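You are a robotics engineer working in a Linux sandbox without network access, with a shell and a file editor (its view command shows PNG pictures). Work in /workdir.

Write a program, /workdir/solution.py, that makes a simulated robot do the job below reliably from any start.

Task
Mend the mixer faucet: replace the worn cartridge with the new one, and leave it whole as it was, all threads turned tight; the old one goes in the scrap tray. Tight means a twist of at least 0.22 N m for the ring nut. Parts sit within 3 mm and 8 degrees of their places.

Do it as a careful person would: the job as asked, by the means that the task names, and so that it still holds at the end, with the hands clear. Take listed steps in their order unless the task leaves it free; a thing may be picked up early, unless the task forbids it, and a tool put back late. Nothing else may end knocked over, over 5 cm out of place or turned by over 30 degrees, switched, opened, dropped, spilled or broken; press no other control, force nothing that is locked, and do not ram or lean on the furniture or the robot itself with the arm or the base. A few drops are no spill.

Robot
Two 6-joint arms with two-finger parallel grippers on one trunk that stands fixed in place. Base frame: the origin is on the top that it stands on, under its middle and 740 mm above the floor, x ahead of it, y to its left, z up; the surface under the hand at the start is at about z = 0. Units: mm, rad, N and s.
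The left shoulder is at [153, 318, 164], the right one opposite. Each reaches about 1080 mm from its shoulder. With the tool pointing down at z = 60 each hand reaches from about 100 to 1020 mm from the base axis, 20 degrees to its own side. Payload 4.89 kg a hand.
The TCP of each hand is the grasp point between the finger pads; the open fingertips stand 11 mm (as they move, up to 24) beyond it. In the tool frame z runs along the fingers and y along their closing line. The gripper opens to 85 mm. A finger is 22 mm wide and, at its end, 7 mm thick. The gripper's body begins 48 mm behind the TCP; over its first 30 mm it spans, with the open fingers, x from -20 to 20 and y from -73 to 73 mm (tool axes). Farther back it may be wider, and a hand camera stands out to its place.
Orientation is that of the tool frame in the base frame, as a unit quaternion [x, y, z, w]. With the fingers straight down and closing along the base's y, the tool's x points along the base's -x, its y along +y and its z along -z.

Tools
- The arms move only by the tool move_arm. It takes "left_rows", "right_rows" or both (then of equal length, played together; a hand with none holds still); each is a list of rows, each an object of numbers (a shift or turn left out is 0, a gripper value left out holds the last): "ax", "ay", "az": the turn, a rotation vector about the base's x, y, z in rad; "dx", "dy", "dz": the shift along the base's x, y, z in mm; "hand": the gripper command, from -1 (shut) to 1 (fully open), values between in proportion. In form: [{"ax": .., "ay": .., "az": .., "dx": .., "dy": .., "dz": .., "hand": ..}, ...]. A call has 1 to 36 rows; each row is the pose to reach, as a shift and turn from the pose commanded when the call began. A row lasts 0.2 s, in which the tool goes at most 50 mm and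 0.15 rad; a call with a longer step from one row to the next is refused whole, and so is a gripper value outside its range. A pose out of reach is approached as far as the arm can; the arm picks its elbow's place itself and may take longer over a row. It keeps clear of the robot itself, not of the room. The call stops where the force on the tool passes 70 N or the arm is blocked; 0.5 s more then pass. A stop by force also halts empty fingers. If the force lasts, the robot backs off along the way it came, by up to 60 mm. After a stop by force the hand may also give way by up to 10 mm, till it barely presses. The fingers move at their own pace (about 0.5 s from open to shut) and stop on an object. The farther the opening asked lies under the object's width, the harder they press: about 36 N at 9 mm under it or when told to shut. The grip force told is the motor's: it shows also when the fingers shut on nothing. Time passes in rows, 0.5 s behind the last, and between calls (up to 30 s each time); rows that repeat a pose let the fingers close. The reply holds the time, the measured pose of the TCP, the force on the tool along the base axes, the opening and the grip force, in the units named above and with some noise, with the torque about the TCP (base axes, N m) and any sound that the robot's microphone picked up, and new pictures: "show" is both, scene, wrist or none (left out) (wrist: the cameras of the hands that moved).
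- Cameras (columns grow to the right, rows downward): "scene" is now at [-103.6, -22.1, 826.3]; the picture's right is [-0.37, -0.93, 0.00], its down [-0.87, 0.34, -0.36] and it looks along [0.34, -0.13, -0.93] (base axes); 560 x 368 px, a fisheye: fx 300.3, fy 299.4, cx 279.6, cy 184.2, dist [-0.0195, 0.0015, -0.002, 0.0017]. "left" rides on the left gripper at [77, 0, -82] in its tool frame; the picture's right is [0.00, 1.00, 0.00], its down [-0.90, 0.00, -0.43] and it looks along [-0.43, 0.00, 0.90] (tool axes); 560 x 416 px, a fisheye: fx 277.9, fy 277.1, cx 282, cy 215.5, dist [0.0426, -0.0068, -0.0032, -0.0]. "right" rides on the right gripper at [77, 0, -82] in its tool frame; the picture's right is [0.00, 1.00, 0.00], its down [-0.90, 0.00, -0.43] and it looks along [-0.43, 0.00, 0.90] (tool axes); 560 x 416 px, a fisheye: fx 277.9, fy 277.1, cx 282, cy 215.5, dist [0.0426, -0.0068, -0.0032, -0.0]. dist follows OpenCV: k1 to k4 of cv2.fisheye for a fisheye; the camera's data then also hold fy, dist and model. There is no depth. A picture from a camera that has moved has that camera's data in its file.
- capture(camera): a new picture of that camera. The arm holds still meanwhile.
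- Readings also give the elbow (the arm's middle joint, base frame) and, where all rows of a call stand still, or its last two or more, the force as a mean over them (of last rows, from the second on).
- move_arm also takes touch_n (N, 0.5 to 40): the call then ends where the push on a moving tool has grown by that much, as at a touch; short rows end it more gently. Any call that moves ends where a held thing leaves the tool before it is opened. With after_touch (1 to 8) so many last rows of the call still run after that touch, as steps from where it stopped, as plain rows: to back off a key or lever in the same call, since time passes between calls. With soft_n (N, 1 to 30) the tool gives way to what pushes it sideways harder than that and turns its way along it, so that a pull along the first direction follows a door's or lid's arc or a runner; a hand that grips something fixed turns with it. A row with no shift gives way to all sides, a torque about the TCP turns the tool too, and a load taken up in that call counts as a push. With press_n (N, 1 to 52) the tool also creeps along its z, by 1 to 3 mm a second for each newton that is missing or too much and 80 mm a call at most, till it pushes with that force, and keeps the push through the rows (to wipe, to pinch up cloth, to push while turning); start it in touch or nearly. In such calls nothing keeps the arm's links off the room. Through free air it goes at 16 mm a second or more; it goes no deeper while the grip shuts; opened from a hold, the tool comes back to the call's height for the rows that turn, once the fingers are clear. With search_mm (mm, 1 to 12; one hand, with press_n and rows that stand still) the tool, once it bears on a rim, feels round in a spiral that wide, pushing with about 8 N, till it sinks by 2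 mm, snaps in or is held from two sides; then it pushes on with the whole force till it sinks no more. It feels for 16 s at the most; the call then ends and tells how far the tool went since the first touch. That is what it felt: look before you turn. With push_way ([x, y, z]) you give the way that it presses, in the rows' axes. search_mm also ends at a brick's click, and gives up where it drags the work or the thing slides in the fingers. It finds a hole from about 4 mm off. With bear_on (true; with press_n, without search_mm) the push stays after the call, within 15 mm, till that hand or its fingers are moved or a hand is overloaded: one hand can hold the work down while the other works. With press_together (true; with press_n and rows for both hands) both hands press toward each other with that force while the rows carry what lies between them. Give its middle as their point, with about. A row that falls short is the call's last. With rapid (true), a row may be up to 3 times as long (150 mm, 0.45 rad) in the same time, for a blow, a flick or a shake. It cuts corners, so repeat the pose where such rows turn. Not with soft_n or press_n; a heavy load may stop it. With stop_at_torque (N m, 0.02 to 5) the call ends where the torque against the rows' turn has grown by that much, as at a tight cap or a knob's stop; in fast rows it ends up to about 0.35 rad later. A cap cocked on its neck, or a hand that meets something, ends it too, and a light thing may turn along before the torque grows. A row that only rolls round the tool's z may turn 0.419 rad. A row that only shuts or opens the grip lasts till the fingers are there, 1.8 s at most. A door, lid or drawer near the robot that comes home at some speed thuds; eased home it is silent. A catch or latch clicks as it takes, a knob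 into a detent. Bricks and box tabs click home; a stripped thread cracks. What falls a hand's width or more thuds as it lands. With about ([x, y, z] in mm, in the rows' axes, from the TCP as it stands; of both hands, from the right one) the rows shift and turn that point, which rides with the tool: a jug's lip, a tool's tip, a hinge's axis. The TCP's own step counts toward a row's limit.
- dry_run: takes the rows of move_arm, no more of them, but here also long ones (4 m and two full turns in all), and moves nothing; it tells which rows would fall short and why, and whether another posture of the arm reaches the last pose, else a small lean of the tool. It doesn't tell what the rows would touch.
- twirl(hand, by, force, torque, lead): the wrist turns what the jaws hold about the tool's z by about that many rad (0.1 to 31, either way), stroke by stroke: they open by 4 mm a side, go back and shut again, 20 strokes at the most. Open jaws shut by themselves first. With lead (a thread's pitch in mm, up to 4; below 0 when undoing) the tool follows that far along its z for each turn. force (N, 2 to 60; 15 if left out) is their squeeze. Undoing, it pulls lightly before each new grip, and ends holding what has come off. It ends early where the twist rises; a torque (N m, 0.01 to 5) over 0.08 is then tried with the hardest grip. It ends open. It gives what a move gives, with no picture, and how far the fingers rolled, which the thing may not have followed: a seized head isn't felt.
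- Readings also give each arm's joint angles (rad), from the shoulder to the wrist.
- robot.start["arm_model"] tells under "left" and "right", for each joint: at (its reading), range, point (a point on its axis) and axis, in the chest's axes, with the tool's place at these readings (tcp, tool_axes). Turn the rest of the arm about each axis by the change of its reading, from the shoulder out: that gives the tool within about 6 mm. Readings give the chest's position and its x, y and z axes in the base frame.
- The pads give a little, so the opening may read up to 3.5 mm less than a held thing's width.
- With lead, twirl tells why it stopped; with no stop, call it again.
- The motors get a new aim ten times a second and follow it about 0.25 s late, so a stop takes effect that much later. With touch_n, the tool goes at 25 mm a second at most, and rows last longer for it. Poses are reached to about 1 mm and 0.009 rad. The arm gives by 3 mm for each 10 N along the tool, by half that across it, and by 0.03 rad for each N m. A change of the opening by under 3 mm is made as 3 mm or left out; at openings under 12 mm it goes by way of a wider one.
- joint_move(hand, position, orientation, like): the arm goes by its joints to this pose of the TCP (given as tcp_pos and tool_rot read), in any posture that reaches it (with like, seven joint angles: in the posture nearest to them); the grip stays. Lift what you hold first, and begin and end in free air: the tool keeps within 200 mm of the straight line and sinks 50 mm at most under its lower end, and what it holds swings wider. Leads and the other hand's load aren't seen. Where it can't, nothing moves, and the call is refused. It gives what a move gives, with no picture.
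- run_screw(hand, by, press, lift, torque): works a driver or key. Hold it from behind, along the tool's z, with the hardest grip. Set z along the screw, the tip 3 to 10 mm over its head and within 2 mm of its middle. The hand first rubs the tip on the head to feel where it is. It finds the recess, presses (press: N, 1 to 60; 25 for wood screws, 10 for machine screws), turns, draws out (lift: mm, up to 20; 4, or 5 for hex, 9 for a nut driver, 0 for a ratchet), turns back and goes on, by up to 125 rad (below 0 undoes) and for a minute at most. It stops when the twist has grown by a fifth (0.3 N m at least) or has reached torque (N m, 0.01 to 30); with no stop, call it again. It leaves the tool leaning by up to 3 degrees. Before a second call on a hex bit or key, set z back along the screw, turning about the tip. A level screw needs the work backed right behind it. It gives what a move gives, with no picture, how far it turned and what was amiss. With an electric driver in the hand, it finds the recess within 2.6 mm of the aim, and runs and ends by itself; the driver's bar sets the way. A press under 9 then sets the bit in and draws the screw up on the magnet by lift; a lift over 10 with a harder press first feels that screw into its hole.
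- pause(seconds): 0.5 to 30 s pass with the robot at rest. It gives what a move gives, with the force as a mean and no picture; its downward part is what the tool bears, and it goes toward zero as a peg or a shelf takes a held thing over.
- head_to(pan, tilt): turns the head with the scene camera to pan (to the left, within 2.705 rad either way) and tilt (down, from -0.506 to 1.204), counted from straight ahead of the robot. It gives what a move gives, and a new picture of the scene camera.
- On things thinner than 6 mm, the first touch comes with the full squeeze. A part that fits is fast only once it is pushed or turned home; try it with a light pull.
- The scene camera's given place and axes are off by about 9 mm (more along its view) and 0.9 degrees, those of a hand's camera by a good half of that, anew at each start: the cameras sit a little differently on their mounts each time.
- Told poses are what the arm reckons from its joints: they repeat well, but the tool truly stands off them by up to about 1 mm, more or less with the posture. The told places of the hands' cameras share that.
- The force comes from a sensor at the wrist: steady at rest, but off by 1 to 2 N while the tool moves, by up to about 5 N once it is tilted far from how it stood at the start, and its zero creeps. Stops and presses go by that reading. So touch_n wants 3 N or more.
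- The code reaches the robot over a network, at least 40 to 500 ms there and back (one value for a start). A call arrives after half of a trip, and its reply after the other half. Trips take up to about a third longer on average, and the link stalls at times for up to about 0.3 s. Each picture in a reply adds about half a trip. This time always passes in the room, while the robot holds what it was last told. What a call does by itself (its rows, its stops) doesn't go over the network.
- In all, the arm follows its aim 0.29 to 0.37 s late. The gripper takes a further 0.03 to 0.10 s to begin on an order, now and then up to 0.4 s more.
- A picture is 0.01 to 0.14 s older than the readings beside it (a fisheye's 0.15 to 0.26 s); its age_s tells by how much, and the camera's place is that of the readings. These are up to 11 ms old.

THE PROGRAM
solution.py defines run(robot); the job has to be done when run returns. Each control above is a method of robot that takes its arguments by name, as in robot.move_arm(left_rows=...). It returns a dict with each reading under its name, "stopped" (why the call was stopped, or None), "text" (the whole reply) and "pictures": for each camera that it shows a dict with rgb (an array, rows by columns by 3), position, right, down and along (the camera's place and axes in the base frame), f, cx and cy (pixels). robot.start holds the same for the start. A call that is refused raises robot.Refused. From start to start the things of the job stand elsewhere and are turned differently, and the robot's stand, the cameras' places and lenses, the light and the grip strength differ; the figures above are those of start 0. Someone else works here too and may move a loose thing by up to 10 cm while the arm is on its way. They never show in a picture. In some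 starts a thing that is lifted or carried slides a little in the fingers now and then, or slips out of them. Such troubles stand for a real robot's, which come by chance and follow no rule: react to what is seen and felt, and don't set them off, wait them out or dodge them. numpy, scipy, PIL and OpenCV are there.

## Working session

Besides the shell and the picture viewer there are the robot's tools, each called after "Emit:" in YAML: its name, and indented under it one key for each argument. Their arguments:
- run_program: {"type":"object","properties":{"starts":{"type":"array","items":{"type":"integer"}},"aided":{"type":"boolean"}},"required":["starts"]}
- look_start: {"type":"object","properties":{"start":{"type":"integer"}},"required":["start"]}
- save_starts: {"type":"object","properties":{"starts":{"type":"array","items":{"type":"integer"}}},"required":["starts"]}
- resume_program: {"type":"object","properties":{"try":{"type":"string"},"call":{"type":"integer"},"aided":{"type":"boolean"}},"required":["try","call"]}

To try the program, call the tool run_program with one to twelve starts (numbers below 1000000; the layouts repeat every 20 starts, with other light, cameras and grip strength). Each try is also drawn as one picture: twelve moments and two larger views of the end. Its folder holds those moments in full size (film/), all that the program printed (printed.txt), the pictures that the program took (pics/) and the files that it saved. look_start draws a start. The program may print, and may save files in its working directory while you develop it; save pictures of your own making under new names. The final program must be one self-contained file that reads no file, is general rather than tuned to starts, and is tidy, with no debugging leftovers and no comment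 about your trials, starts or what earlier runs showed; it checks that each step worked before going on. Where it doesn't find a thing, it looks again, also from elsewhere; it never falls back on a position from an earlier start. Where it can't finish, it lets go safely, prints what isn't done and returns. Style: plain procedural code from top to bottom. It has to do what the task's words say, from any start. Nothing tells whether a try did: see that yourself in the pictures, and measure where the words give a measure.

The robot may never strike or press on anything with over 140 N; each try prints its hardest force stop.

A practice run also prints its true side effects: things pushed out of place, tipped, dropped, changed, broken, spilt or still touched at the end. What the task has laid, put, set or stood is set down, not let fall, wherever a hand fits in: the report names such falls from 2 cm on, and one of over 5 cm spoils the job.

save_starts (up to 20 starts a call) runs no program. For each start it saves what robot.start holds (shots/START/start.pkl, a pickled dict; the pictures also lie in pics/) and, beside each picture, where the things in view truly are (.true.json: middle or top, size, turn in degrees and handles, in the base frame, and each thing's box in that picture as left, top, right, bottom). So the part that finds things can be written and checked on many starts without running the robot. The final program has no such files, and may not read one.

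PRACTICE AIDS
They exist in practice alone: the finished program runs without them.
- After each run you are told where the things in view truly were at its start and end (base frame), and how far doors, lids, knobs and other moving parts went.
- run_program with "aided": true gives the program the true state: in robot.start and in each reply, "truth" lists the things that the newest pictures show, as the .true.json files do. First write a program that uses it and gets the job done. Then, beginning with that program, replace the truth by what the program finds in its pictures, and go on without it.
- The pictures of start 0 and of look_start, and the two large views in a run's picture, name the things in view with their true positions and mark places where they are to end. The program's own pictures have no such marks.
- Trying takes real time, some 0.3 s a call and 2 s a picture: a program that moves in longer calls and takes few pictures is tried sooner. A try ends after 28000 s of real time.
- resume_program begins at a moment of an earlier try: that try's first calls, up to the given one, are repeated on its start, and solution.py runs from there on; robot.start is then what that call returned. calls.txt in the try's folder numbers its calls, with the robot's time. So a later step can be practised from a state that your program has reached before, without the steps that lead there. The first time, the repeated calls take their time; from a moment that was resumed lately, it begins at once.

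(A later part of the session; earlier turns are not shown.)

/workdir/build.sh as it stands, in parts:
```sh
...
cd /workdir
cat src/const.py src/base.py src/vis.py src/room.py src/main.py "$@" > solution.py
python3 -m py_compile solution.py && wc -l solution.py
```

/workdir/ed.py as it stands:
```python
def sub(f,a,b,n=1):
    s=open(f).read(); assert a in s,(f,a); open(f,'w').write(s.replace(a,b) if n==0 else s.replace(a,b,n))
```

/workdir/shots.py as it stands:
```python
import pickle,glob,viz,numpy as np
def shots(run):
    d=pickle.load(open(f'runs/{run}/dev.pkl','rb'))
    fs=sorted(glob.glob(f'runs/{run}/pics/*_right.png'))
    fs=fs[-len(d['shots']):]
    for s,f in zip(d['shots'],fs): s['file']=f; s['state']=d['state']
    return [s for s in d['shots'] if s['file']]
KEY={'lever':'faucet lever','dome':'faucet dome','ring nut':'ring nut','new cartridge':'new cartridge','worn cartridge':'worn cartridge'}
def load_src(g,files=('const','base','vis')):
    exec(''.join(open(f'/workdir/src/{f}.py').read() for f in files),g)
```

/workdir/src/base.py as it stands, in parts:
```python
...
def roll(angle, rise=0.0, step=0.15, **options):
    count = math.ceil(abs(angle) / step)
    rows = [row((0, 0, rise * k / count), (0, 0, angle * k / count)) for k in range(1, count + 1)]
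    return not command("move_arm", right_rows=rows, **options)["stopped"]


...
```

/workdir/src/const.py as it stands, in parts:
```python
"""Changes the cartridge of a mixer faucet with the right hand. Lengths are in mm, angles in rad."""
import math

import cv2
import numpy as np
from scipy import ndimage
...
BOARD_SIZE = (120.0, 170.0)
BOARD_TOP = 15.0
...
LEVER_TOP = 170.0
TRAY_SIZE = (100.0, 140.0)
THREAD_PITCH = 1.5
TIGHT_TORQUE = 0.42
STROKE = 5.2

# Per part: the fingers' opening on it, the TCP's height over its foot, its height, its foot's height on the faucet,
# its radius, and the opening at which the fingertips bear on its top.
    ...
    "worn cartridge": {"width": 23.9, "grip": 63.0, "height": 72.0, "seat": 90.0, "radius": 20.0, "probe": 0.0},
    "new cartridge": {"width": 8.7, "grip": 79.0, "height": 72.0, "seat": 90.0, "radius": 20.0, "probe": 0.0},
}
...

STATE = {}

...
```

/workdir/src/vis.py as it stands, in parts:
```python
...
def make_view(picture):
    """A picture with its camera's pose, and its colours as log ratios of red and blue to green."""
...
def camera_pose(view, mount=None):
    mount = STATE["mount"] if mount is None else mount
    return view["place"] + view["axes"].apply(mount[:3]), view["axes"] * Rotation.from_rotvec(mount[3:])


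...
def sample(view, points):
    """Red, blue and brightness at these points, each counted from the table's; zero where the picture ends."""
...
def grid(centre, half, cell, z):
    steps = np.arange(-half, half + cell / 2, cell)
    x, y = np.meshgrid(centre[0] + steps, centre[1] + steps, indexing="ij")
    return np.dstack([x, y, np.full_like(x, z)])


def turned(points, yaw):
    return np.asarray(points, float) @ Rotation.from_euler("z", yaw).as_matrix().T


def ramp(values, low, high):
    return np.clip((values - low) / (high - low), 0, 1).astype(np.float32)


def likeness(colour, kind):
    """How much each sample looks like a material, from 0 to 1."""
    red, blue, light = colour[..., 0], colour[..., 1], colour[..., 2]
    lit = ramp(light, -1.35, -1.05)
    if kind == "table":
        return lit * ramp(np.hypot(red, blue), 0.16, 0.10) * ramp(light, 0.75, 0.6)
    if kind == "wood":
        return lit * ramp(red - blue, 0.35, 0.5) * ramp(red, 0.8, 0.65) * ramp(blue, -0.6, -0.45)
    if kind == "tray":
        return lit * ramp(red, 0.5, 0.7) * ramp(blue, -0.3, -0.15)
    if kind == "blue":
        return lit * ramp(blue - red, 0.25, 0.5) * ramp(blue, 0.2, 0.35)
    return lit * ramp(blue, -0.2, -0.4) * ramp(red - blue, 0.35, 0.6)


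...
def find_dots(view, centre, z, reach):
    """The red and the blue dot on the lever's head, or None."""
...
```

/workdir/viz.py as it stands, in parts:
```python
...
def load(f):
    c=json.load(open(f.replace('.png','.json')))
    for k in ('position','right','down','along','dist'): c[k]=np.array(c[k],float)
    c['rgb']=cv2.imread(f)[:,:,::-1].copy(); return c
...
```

View /workdir/tmp/a.png

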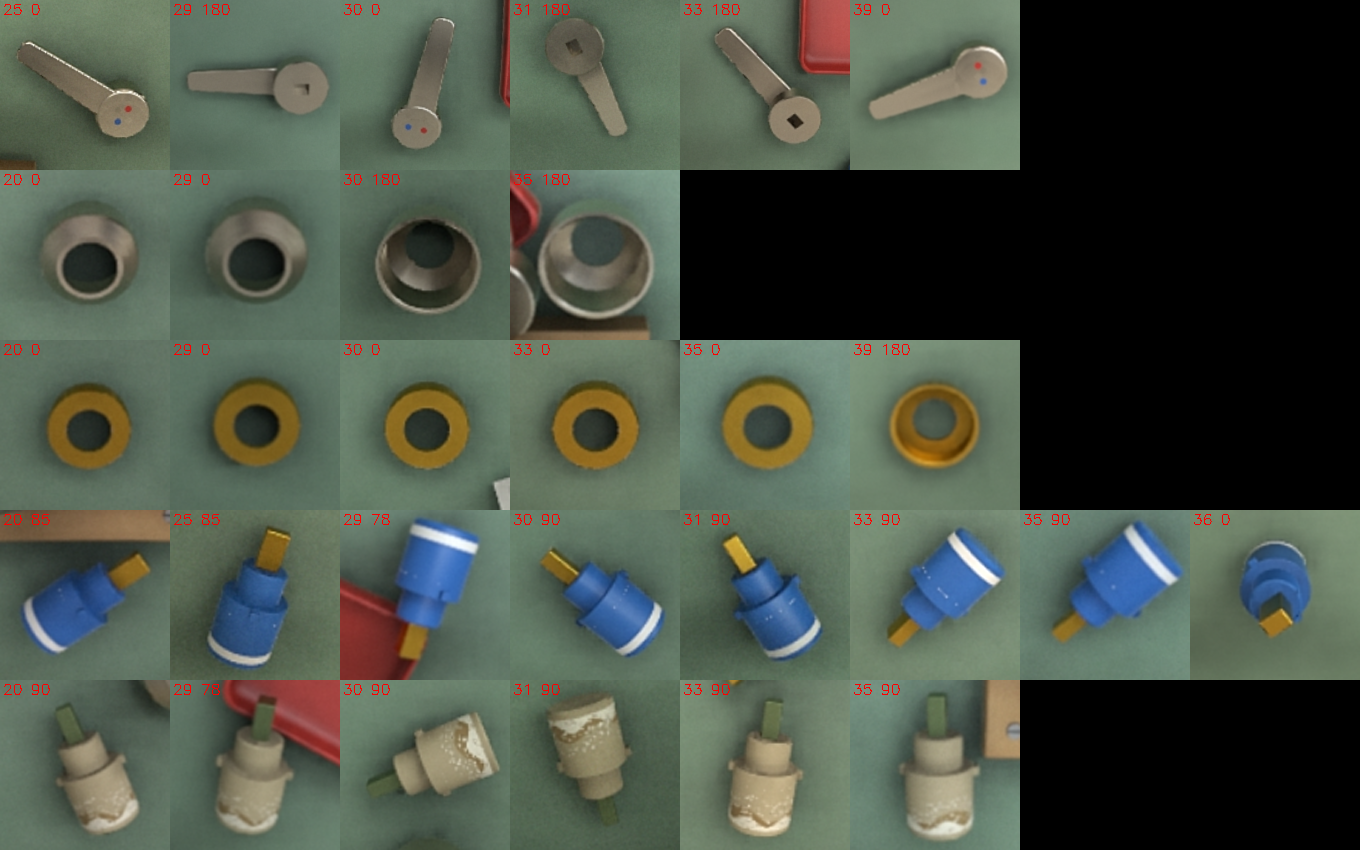

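```bash
cd /workdir
python3 - <<'E'
s=open('src/const.py').read()
a=s.index('# Per part:'); b=s.index('STATE = {}')
s=s[:a]+'''# Per part: the outline (radius, height, material from there on) that is turned about its axis, boxes (x from, x to,
# half width, z from, z to, material), its foot's height on the faucet and the ways in which it can rest on the table.
CARTRIDGE_OUTLINE = [(0, 0), (17.5, 0), (17.5, 3), (17.5, 8), (17.5, 37), (12, 37), (12, 53), (0, 53)]
CARTRIDGE_BOXES = [(-6, 6, 4.5, 53, 72), (-2.3, 2.3, 20, 30, 34)]
PARTS = {
    "lever": {"outline": [(0, 0), (23, 0), (23, 24.7), (0, 24.7)], "boxes": [(-98, -60, 9.8, 16, 23), (-60, -20, 11.2, 16, 23)],
              "materials": ["chrome"] * 5, "seat": 145.3, "stances": ["upright", "inverted", "left side", "right side"]},
    "dome": {"outline": [(25, 0), (27, 0), (27, 22), (16.5, 38), (14, 38), (25, 21), (25, 0)], "boxes": [],
             "materials": ["chrome"] * 6, "seat": 105.0, "stances": ["upright", "inverted", "lying"]},
    "ring nut": {"outline": [(21, 0), (24, 0), (24, 16.4), (12.5, 16.4), (12.5, 13), (21, 13), (21, 0)], "boxes": [],
                 "materials": ["brass"] * 6, "seat": 112.6, "stances": ["upright", "inverted", "lying"]},
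    "worn cartridge": {"outline": CARTRIDGE_OUTLINE, "boxes": CARTRIDGE_BOXES, "materials": ["beige"] * 7 + [None, "beige"],
                       "seat": 90.0, "stances": ["upright", "lying"]},
    "new cartridge": {"outline": CARTRIDGE_OUTLINE, "boxes": CARTRIDGE_BOXES,
                      "materials": ["blue", "blue", None, "blue", "blue", "blue", "blue", "brass", "blue"],
                      "seat": 90.0, "stances": ["upright", "lying"]},
}
STANCES = {stance: Rotation.from_euler("xy", angles, degrees=True) for stance, angles in {
    "upright": (0, 0), "lying": (0, -90), "inverted": (0, 180), "left side": (90, -8), "right side": (-90, -8)}.items()}

# Where a part rests: x and y of its middle, the height of what it rests on, its yaw and its stance.
Thing = namedtuple("Thing", "name x y floor yaw stance")

'''+s[b:]
s=s.replace('import math\n','import math\nfrom collections import namedtuple\nfrom functools import lru_cache\n')
open('src/const.py','w').write(s)
E
cat > src/shape.py <<'E'


# ---------------------------------------------------------------- the parts' shapes

@lru_cache
def faces(name):
    """The part's surface as quadrangles, and the material of each."""
    part, quads, materials = PARTS[name], [], []
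    ring = np.array([[math.cos(a), math.sin(a), 0] for a in np.linspace(0, 2 * math.pi, 33)])
    circles = [radius * ring + [0, 0, z] for radius, z in part["outline"]]
    bands = [np.stack([low[:-1], low[1:], high[1:], high[:-1]], axis=1) for low, high in zip(circles, circles[1:])]
    for x0, x1, half, z0, z1 in part["boxes"]:
        low, high = (np.array([[x0, -half, z], [x1, -half, z], [x1, half, z], [x0, half, z]], float) for z in (z0, z1))
        sides = np.stack([low, np.roll(low, -1, 0), np.roll(high, -1, 0), high], axis=1)
        bands.append(np.concatenate([sides, [low, high]]))
    for band, material in zip(bands, part["materials"]):
        quads.append(band)
        materials += [material] * len(band)
    return np.concatenate(quads), np.array(materials)


def height_of(name):
    return faces(name)[0][..., 2].max()


def in_room(thing, points):
    """Points of the part's own frame in the base frame."""
    stance, middle = STANCES[thing.stance].as_matrix(), [0, 0, height_of(thing.name) / 2]
    lowest = ((faces(thing.name)[0] - middle) @ stance.T)[..., 2].min()
    return turned(np.subtract(points, middle) @ stance.T, thing.yaw) + [thing.x, thing.y, thing.floor - lowest]


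def draw(view, thing, kinds, half, cell, z):
    """The part as this view would show it on the plane z: 0 background, 1 unknown, from 2 on the kinds of material.

    Metal that mirrors the table is unknown.
    """
    quads, materials = in_room(thing, faces(thing.name)[0]), faces(thing.name)[1]
    eye = camera_pose(view)[0]
    rays = quads.mean(1) - eye
    normals = np.cross(quads[:, 2] - quads[:, 0], quads[:, 3] - quads[:, 1])
    mirrored = rays[:, 2] - 2 * normals[:, 2] * (rays * normals).sum(1) / (normals ** 2).sum(1)
    labels = np.ones(len(quads), int)
    for k, kind in enumerate(kinds):
        labels[(materials == kind) & ((mirrored > 0) | (kind not in ("chrome", "brass")))] = k + 2
    flat = eye[:2] + (quads - eye)[..., :2] * (z - eye[2]) / (quads - eye)[..., 2:]
    corners = np.round((flat - [thing.x, thing.y] + half)[..., ::-1] * 16 / cell).astype(np.int32)
    image = np.zeros((round(2 * half / cell) + 1,) * 2, np.uint8)
    for k in np.argsort(-np.linalg.norm(rays, axis=1)):
        cv2.fillConvexPoly(image, corners[k], int(labels[k]), cv2.LINE_8, 4)
    return image


def fit_shape(view, thing, turns, reach, cell):
    """Turns the part by each of these angles and slides it over the picture; gives the best (score, thing)."""
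    kinds = list(dict.fromkeys(kind for kind in PARTS[thing.name]["materials"] if kind))
    half, z = 120 if thing.name == "lever" else 64, thing.floor + 20
    colour = sample(view, grid((thing.x, thing.y), half + reach, cell, z))
    maps = [likeness(colour, kind) for kind in kinds]
    best = (-1.0, thing)
    for turn in turns:
        trial = thing._replace(yaw=thing.yaw + turn)
        labels = draw(view, trial, kinds, half, cell, z)
        border = (cv2.dilate(labels, np.ones((2 * round(4 / cell) + 1,) * 2, np.uint8)) > 0) & (labels == 0)
        hits = sum(cv2.matchTemplate(values, np.float32(labels == k + 2), cv2.TM_CCORR) for k, values in enumerate(maps))
        spill = cv2.matchTemplate(np.max(maps, axis=0), np.float32(border), cv2.TM_CCORR)
        score = hits / ((labels >= 2).sum() + 2 * spill + 1)
        i, j = np.unravel_index(score.argmax(), score.shape)
        if score[i, j] > best[0]:
            best = (float(score[i, j]), trial._replace(x=thing.x + i * cell - reach, y=thing.y + j * cell - reach))
    return best


def is_round(thing):
    return thing.stance != "lying" and thing.name not in ("lever", "new cartridge")


def floor_at(place):
    for pose, size, top in ((STATE["faucet"], BOARD_SIZE, BOARD_TOP), (STATE["tray"], TRAY_SIZE, TRAY_FLOOR)):
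        if pose is not None and (np.abs(turned([place[0] - pose[0], place[1] - pose[1], 0], -pose[2])[:2]) < np.divide(size, 2)).all():
            return top
    return 0.0


def recognise(view, name, place):
    """The best (score, thing) for this part within some 2 cm of the place."""
    found = []
    for stance in PARTS[name]["stances"]:
        thing = Thing(name, place[0], place[1], floor_at(place), 0.0, stance)
        if name == "lever" and stance in ("upright", "inverted"):
            if (find_dots(view, place, thing.floor + height_of(name), 24) is None) == (stance == "upright"):
                continue
        turns = np.zeros(1) if is_round(thing) else np.arange(-15, 15) * math.pi / 15
        thing = fit_shape(view, thing, turns, 24, 2.0)[1]
        if stance == "upright" and name == "new cartridge":
            thing = fit_shape(view, thing, turns[8:23], 4, 0.5)[1]
        found.append(fit_shape(view, thing, turns[np.abs(turns) < 0.7] / 5, 4, 1.0))
    thing = max(found, key=lambda pair: pair[0])[1]
    return fit_shape(view, thing, [0] if is_round(thing) else np.arange(-2, 3) * 0.012, 2, 0.5)
E
python3 - <<'E'
from ed import sub
sub('src/const.py','TRAY_SIZE = (100.0, 140.0)\n','TRAY_SIZE = (100.0, 140.0)\nTRAY_FLOOR = 4.0\n')
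sub('src/vis.py','''    return lit * ramp(blue, -0.2, -0.4)''','''    if kind == "chrome":
        return lit * ramp(red, 0.08, 0.16) * ramp(red, 0.5, 0.4) * ramp(blue, -0.12, -0.04) * ramp(blue, 0.35, 0.25)
    if kind == "beige":
        return lit * ramp(red, 0.08, 0.16) * ramp(red - blue, 0.6, 0.45) * ramp(blue, 0.35, 0.25)
    return lit * ramp(blue, -0.2, -0.4)''')
sub('shots.py',"files=('const','base','vis')","files=('const','base','vis','shape')")
E
cat > t5.py <<'E'
from shots import *
import sys,time
load_src(globals())
def cases(pattern,zmax=160):
    for run in sorted(glob.glob('runs/'+pattern)):
        S=shots(run[5:]); STATE.update(S[0]['state'])
        for sh in S:
            if sh['pose'][2]>zmax: continue
            for name in KEY:
                t=sh['truth'].get(KEY[name])
                if t and t['centre'][2]<45 and math.dist(t['centre'][:2],sh['pose'][:2])<(42 if name=='lever' else 6):
                    yield run[5:],sh,name,t
def middle(thing): return in_room(thing,[-37.5 if thing.name=='lever' else 0,0,height_of(thing.name)/2])
if __name__=='__main__':
    for run,sh,name,t in cases(sys.argv[1]):
        if len(sys.argv)>2 and name not in sys.argv[2:]: continue
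        v=make_view(viz.load(sh['file'])); place=np.array(t['centre'][:2])+[7,-5]
        if name=='lever':
            a=math.radians(t['yaw']+90); place=place+37.5*np.array([math.cos(a),math.sin(a)])*(1 if t['tilt']<100 else 1)
        t0=time.time(); sc,th=recognise(v,name,place)
        print(run[-2:],name[:4],t['tilt'],th.stance,'%.2f'%sc,np.round(middle(th)[:2]-t['centre'][:2],1),'%.0f'%((math.degrees(th.yaw)-t['yaw']-90+90)%180-90),'%.1fs'%(time.time()-t0),end=' | ')
E
python3 t5.py '016_*' | sed 's/| /\n/g' | sort -k2,3 | pr -2 -t -w 130
```

```text
20 dome 0 upright 0.87 [0.  1.5] -42 0.1s			 25 new	 85 lying 0.85 [-1.   0.5] 89 0.3s
20 dome 0 upright 0.89 [0.5 1. ] -42 0.1s			 25 new	 85 lying 0.87 [ 1.5 -1. ] 88 0.3s
29 dome 0 upright 0.84 [-1. -1.] 3 0.1s				 30 new	 90 lying 0.85 [-0.5 -2.5] 0 0.3s
29 dome 0 upright 0.86 [-2.  0.] 3 0.1s				 30 new	 90 lying 0.86 [-2.  -0.5] -0 0.3s
30 dome 180 inverted 0.69 [-0.5	 1. ] 36 0.1s			 31 new	 90 lying 0.81 [-1.5 -4. ] 1 0.3s
30 dome 180 inverted 0.71 [ 1. -1.] 36 0.1s			 31 new	 90 lying 0.85 [-4.  -1.5] -0 0.3s
35 dome 180 inverted 0.63 [-1.5	 0. ] 85 0.1s			 33 new	 90 lying 0.84 [ 2.5 -3. ] 0 0.3s
35 dome 180 lying 0.43 [  1.  -19.5] -27 0.1s			 33 new	 90 lying 0.86 [ 0. -1.] 1 0.3s
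25 leve 0 upright 0.86 [ 0.2 -4.3] -0 0.5s			 35 new	 90 lying 0.83 [ 0.5 -3. ] -1 0.3s
25 leve 0 upright 0.89 [-0.9 -2.6] 0 0.5s			 35 new	 90 lying 0.86 [-2.  -0.5] -1 0.3s
30 leve 0 upright 0.89 [-0.9 -0.2] -0 0.5s			 39 new	 90 lying 0.80 [-1.5 -3. ] -1 0.3s
30 leve 0 upright 0.89 [-3.4  1.3] -0 0.5s			 39 new	 90 lying 0.83 [-3.  -1.5] -1 0.3s
39 leve 0 upright 0.90 [ 0.7 -3.9] 0 0.5s			 20 ring 0 upright 0.86 [-1.5  1. ] 45 0.1s
39 leve 0 upright 0.90 [-1.3 -0.4] 0 0.5s			 20 ring 0 upright 0.87 [ 1. -1.] 45 0.1s
29 leve 180 inverted 0.55 [-0.2	 6. ] -1 0.5s			 29 ring 0 upright 0.86 [-1.  -2.5] -66 0.1s
29 leve 180 inverted 0.58 [-2.2	 4.5] -1 0.5s			 29 ring 0 upright 0.87 [-3.  0.] -66 0.1s
31 leve 180 inverted 0.52 [-11.1  -2.6] -10 0.4s		 30 ring 0 upright 0.86 [-1.5  0.5] -37 0.1s
31 leve 180 inverted 0.53 [-4.2 -6.6] 6 0.4s			 30 ring 0 upright 0.87 [ 0.5 -1.5] -37 0.1s
33 leve 180 inverted 0.55 [ 2.8 -1.2] -10 0.5s			 33 ring 0 upright 0.87 [ 1. -3.] -66 0.1s
33 leve 180 inverted 0.56 [-0.5	 2.1] 8 0.5s			 33 ring 0 upright 0.87 [-1.5 -0.5] -66 0.1s
20 new	0 upright 0.82 [2. 0.] 17 0.4s				 35 ring 0 upright 0.83 [-0.5 -2.5] 66 0.1s
24 new	0 upright 0.85 [-2.5  0.5] -19 0.3s			 35 ring 0 upright 0.85 [-3.   0.5] 66 0.1s
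25 new	0 upright 0.86 [-0.5 -1. ] -15 0.3s			 39 ring 180 inverted 0.92 [-2. -1.] -75 0.1s
29 new	0 upright 0.85 [-3.   0.5] 14 0.3s			 39 ring 180 inverted 0.94 [ 0. -2.] -75 0.1s
30 new	0 upright 0.83 [-1.  -0.5] 1 0.3s			 29 worn 78 lying 0.85 [ 0.5 -0.5] -4 0.1s
31 new	0 upright 0.82 [-2.5 -2.5] 0 0.3s			 29 worn 78 lying 0.88 [-1.  -0.5] 0 0.1s
33 new	0 upright 0.84 [-1.   1.5] 2 0.3s			 20 worn 90 lying 0.91 [-0.5 -0.5] -0 0.1s
35 new	0 upright 0.82 [-3.   0.5] 1 0.3s			 20 worn 90 lying 0.92 [-1.5  1. ] -0 0.1s
36 new	0 upright 0.82 [-2.5 -0.5] 0 0.3s			 30 worn 90 lying 0.91 [ 1. -2.] 0 0.1s
36 new	0 upright 0.83 [-1. -2.] 2 0.3s				 30 worn 90 lying 0.92 [-0.5  0.5] 0 0.1s
36 new	0 upright 0.86 [-1.5 -0.5] 3 0.3s			 31 worn 90 lying 0.91 [ 0.5 -2.5] -1 0.1s
39 new	0 upright 0.81 [ 1.5 -2. ] 24 0.3s			 31 worn 90 lying 0.91 [-1.  -0.5] -1 0.1s
29 new	78 lying 0.76 [-2.   0.5] -26 0.3s			 33 worn 90 lying 0.91 [ 0.5 -2. ] -0 0.1s
29 new	78 lying 0.84 [-1.  0.] -23 0.3s			 33 worn 90 lying 0.91 [-2.  0.] -0 0.1s
20 new	85 lying 0.87 [0.5 2. ] 88 0.3s				 35 worn 90 lying 0.90 [-2.5  1.5] -0 0.1s
24 new	85 lying 0.81 [-1. -1.] 90 0.3s				 35 worn 90 lying 0.91 [-1.  -0.5] -1 0.1s
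24 new	85 lying 0.87 [-2.  -0.5] 87 0.3s
```

```bash
cd /workdir && ls -la . src && cat build.sh && cat src/const.py src/base.py
```

```text
.:
total 172
drwxr-xr-x  9 agent agent  4096 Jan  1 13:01 .
drwxr-xr-x 22 root  root   4096 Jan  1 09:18 ..
drwxr-xr-x  2 agent agent  4096 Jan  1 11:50 __pycache__
-rwxr-xr-x  1 agent agent   229 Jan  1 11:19 build.sh
-rw-r--r--  1 agent agent   644 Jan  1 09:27 e1.py
-rw-r--r--  1 agent agent   963 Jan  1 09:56 e10.py
-rw-r--r--  1 agent agent   517 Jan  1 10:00 e11.py
-rw-r--r--  1 agent agent  1302 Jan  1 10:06 e12.py
-rw-r--r--  1 agent agent  1186 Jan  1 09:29 e2.py
-rw-r--r--  1 agent agent   357 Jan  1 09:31 e3.py
-rw-r--r--  1 agent agent  1323 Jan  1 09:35 e4.py
-rw-r--r--  1 agent agent   956 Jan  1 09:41 e5.py
-rw-r--r--  1 agent agent   546 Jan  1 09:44 e6.py
-rw-r--r--  1 agent agent   992 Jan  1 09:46 e7.py
-rw-r--r--  1 agent agent  1146 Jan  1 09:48 e8.py
-rw-r--r--  1 agent agent   740 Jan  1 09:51 e9.py
-rw-r--r--  1 agent agent   127 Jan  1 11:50 ed.py
-rw-r--r--  1 agent agent  3520 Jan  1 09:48 lib.py
-rwxr-xr-x  1 agent agent    42 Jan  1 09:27 mk.sh
-rw-r--r--  1 agent agent   982 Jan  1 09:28 mont.py
drwxr-xr-x  2 agent agent  4096 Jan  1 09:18 pics
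drwxr-xr-x 49 agent agent  4096 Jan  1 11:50 runs
drwxr-xr-x 22 agent agent  4096 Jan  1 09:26 shots
-rw-r--r--  1 agent agent   571 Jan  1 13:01 shots.py
-rw-r--r--  1 agent agent 34603 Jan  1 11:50 solution.py
drwxr-xr-x  2 agent agent  4096 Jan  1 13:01 src
drwxr-xr-x  3 agent agent  4096 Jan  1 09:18 start0
-rw-r--r--  1 agent agent  1356 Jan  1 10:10 t1.py
-rw-r--r--  1 agent agent  1349 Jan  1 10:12 t2.py
-rw-r--r--  1 agent agent   961 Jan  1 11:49 t3.py
-rw-r--r--  1 agent agent   875 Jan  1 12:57 t4.py
-rw-r--r--  1 agent agent  1212 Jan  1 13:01 t5.py
drwxr-xr-x  2 agent agent  4096 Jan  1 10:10 tmp
-rw-r--r--  1 agent agent  1566 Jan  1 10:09 viz.py

src:
total 68
drwxr-xr-x 2 agent agent  4096 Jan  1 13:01 .
drwxr-xr-x 9 agent agent  4096 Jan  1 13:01 ..
-rw-r--r-- 1 agent agent  5473 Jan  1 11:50 base.py
-rw-r--r-- 1 agent agent  3092 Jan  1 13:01 const.py
-rw-r--r-- 1 agent agent  2725 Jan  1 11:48 dev.py
-rw-r--r-- 1 agent agent 10032 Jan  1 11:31 main.py
-rw-r--r-- 1 agent agent  4275 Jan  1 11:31 room.py
-rw-r--r-- 1 agent agent  5138 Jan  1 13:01 shape.py
-rw-r--r-- 1 agent agent  8919 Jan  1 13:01 vis.py
-rw-r--r-- 1 agent agent  1600 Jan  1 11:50 x_drop.py
#!/bin/sh
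# build.sh [dev files...]: concatenates the sources into solution.py
cd /workdir
cat src/const.py src/base.py src/vis.py src/room.py src/main.py "$@" > solution.py
python3 -m py_compile solution.py && wc -l solution.py
"""Changes the cartridge of a mixer faucet with the right hand. Lengths are in mm, angles in rad."""
import math
from collections import namedtuple
from functools import lru_cache

import cv2
import numpy as np
from scipy import ndimage
from scipy.optimize import least_squares
from scipy.spatial import cKDTree
from scipy.spatial.transform import Rotation

# The robot.
DOWN = Rotation.from_quat([0.0, 1.0, 0.0, 0.0])
ARM_GIVE = np.array([0.15, 0.15, 0.3])
WRIST_OFFSET = 127.0
WRIST_RANGE = 2.9
CARRY_Z = 230.0
HOVER_Z = 120.0
LEFT_PARKING = [(480.0, 600.0, 450.0), (300.0, 790.0, 450.0), (-20.0, 790.0, 450.0)]
SURVEY_PLACES = [(440.0, -200.0), (240.0, -170.0), (240.0, 130.0)]
SURVEY_Z = 420.0

# The faucet in its own frame: the origin is on the table under its axis, the spout points along -x.
BOARD_SIZE = (120.0, 170.0)
BOARD_TOP = 15.0
SCREWS = np.array([[45.0, 70.0, 16.0], [45.0, -70.0, 16.0], [-45.0, -70.0, 16.0], [-45.0, 70.0, 16.0]])
DOT_GAP = 14.0
LEVER_TOP = 170.0
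TRAY_SIZE = (100.0, 140.0)
TRAY_FLOOR = 4.0
THREAD_PITCH = 1.5
TIGHT_TORQUE = 0.42
STROKE = 5.2

# Per part: the outline (radius, height, material from there on) that is turned about its axis, boxes (x from, x to,
# half width, z from, z to, material), its foot's height on the faucet and the ways in which it can rest on the table.
CARTRIDGE_OUTLINE = [(0, 0), (17.5, 0), (17.5, 3), (17.5, 8), (17.5, 37), (12, 37), (12, 53), (0, 53)]
CARTRIDGE_BOXES = [(-6, 6, 4.5, 53, 72), (-2.3, 2.3, 20, 30, 34)]
PARTS = {
    "lever": {"outline": [(0, 0), (23, 0), (23, 24.7), (0, 24.7)], "boxes": [(-98, -60, 9.8, 16, 23), (-60, -20, 11.2, 16, 23)],
              "materials": ["chrome"] * 5, "seat": 145.3, "stances": ["upright", "inverted", "left side", "right side"]},
    "dome": {"outline": [(25, 0), (27, 0), (27, 22), (16.5, 38), (14, 38), (25, 21), (25, 0)], "boxes": [],
             "materials": ["chrome"] * 6, "seat": 105.0, "stances": ["upright", "inverted", "lying"]},
    "ring nut": {"outline": [(21, 0), (24, 0), (24, 16.4), (12.5, 16.4), (12.5, 13), (21, 13), (21, 0)], "boxes": [],
                 "materials": ["brass"] * 6, "seat": 112.6, "stances": ["upright", "inverted", "lying"]},
    "worn cartridge": {"outline": CARTRIDGE_OUTLINE, "boxes": CARTRIDGE_BOXES, "materials": ["beige"] * 7 + [None, "beige"],
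                       "seat": 90.0, "stances": ["upright", "lying"]},
    "new cartridge": {"outline": CARTRIDGE_OUTLINE, "boxes": CARTRIDGE_BOXES,
                      "materials": ["blue", "blue", None, "blue", "blue", "blue", "blue", "brass", "blue"],
                      "seat": 90.0, "stances": ["upright", "lying"]},
}
STANCES = {stance: Rotation.from_euler("xy", angles, degrees=True) for stance, angles in {
    "upright": (0, 0), "lying": (0, -90), "inverted": (0, 180), "left side": (90, -8), "right side": (-90, -8)}.items()}

# Where a part rests: x and y of its middle, the height of what it rests on, its yaw and its stance.
Thing = namedtuple("Thing", "name x y floor yaw stance")

STATE = {}


class Mishap(Exception):
    """A step did not work."""
Trouble = Mishap


# ---------------------------------------------------------------- the right hand's motions

def orientation(yaw, tilt):
    return Rotation.from_euler("ZY", [yaw, tilt]) * DOWN


def near_angle(angle, reference, period=2 * math.pi):
    return angle + period * round((reference - angle) / period)


def command(name, **arguments):
    reply = getattr(STATE["robot"], name)(**arguments)
    if "right_tcp_pos" in reply:
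        STATE["reply"] = reply
    return reply


def reading(name):
    return np.array(STATE["reply"]["right_" + name], float)


def here():
    """The measured pose of the hand: x, y, z, yaw, tilt. The yaw counts whole turns of the wrist."""
    axes = Rotation.from_quat(reading("tool_rot")).as_matrix()
    joints = reading("joint angles")
    yaw = near_angle(math.atan2(-axes[0, 1], axes[1, 1]), joints[0] - joints[6])
    tilt = math.atan2(-(axes[0, 2] * math.cos(yaw) + axes[1, 2] * math.sin(yaw)), -axes[2, 2])
    return np.array([*reading("tcp_pos"), yaw, tilt])


def at_height(pose, z):
    return np.array([pose[0], pose[1], z, pose[3], pose[4]])


def wrist_middle(place):
    """The yaw at which the wrist is in the middle of its range, with the hand over this place."""
    x, y = np.subtract(place[:2], STATE["shoulder"])
    return math.atan2(y, x) - math.asin(min(1.0, WRIST_OFFSET / math.hypot(x, y)))


def row(shift=(0, 0, 0), turn=(0, 0, 0), opening=None):
    values = dict(zip(("dx", "dy", "dz", "ax", "ay", "az"), map(float, (*shift, *turn))))
    if opening is not None:
        values["hand"] = float(np.clip(opening / 42.5 - 1, -1, 1))
    return values


def steps_through(start, waypoints, step, turn_step):
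    poses = [np.array(start, float)]
    for point in waypoints:
        first, change = poses[-1], np.subtract(point, poses[-1])
        count = math.ceil(max(np.linalg.norm(change[:3]) / step, np.linalg.norm(change[3:]) / turn_step) - 0.02)
        poses += [first + change * k / count for k in range(1, count + 1)]
    return poses[1:] + [np.array(waypoints[-1], float)]


def rows_through(poses, opening=None):
    origin, back = reading("tcp_pos"), Rotation.from_quat(reading("tool_rot")).inv()
    rows, last = [], np.zeros(3)
    for pose in poses:
        turn = (orientation(pose[3], pose[4]) * back).as_rotvec()
        other = turn * (1 - 2 * math.pi / max(np.linalg.norm(turn), 1e-9))
        last = min((turn, other), key=lambda vector: np.linalg.norm(vector - last))
        rows.append(row(pose[:3] - origin, last, opening))
    return rows


def move(*waypoints, opening=None, step=40.0, **options):
    """Goes through these poses in straight lines; False if the hand was stopped or fell short."""
    poses = steps_through(here(), waypoints, step, 0.135)
    while poses:
        count = 36 if len(poses) <= 36 else 30
        reply = command("move_arm", right_rows=rows_through(poses[:count], opening), **options)
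        if reply["stopped"] or "out of reach" in reply["text"]:
            return False
        poses = poses[count:]
    return True


def reachable(*waypoints):
    rows = rows_through(steps_through(here(), waypoints, 400.0, 1.0))
    return "fall short" not in command("dry_run", right_rows=rows)["text"]


def route(goal):
    """Up, across and down; the hand turns in the middle part of the way."""
    start = here()
    level = max(CARRY_Z, start[2], goal[2])
    first, last = at_height(start, level), at_height(goal, level)
    early, late = first.copy(), last.copy()
    early[:2] += (last[:2] - first[:2]) / 3
    late[:2] -= (last[:2] - first[:2]) / 3
    for pose in (early, late):
        pose[3] = np.clip(pose[3], wrist_middle(pose) - WRIST_RANGE, wrist_middle(pose) + WRIST_RANGE)
    return [first, early, late, last, np.array(goal, float)]


def travel(goal, opening=None):
    if not move(*route(goal), opening=opening):
        raise Mishap("the hand was stopped on its way")


def descend(z, touch=6.0):
    """Goes straight down to this height; False if it met something on the way."""
    return move(at_height(here(), z), step=5.0, touch_n=touch)


def nudge(shift):
    return not command("move_arm", right_rows=[row(shift)] * 2)["stopped"]


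def ease():
    """Lets the arm's aim follow the force on the hand, so that it no longer pushes."""
    force = reading("contact_force")
    if np.linalg.norm(force) > 3:
        nudge(force * ARM_GIVE)


def press(force, seconds=2.0, **options):
    command("move_arm", right_rows=[row()] * round(seconds / 0.2), press_n=force, **options)


def roll(angle, rise=0.0, step=0.15, **options):
    count = math.ceil(abs(angle) / step)
    rows = [row((0, 0, rise * k / count), (0, 0, angle * k / count)) for k in range(1, count + 1)]
    return not command("move_arm", right_rows=rows, **options)["stopped"]


def set_fingers(opening):
    command("move_arm", right_rows=[row(opening=opening)])


def holds(width):
    return abs(reading("opening") - width) < 2.5


def grip(width):
    set_fingers(width - 10)
    ease()
    return holds(width)


def finger_reach(opening):
    """How far the fingertips stand beyond the TCP."""
    return math.sqrt(57.15 ** 2 - (opening / 2 - 5.6) ** 2) - 32.7


def park_left_hand():
    start = np.array([*STATE["reply"]["left_tcp_pos"], 0, 0], float)
    stops = [at_height(start, LEFT_PARKING[0][2])] + [np.array([*place, 0, 0]) for place in LEFT_PARKING]
    command("move_arm", left_rows=[row(pose[:3] - start[:3]) for pose in steps_through(start, stops, 45.0, 1.0)])
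```

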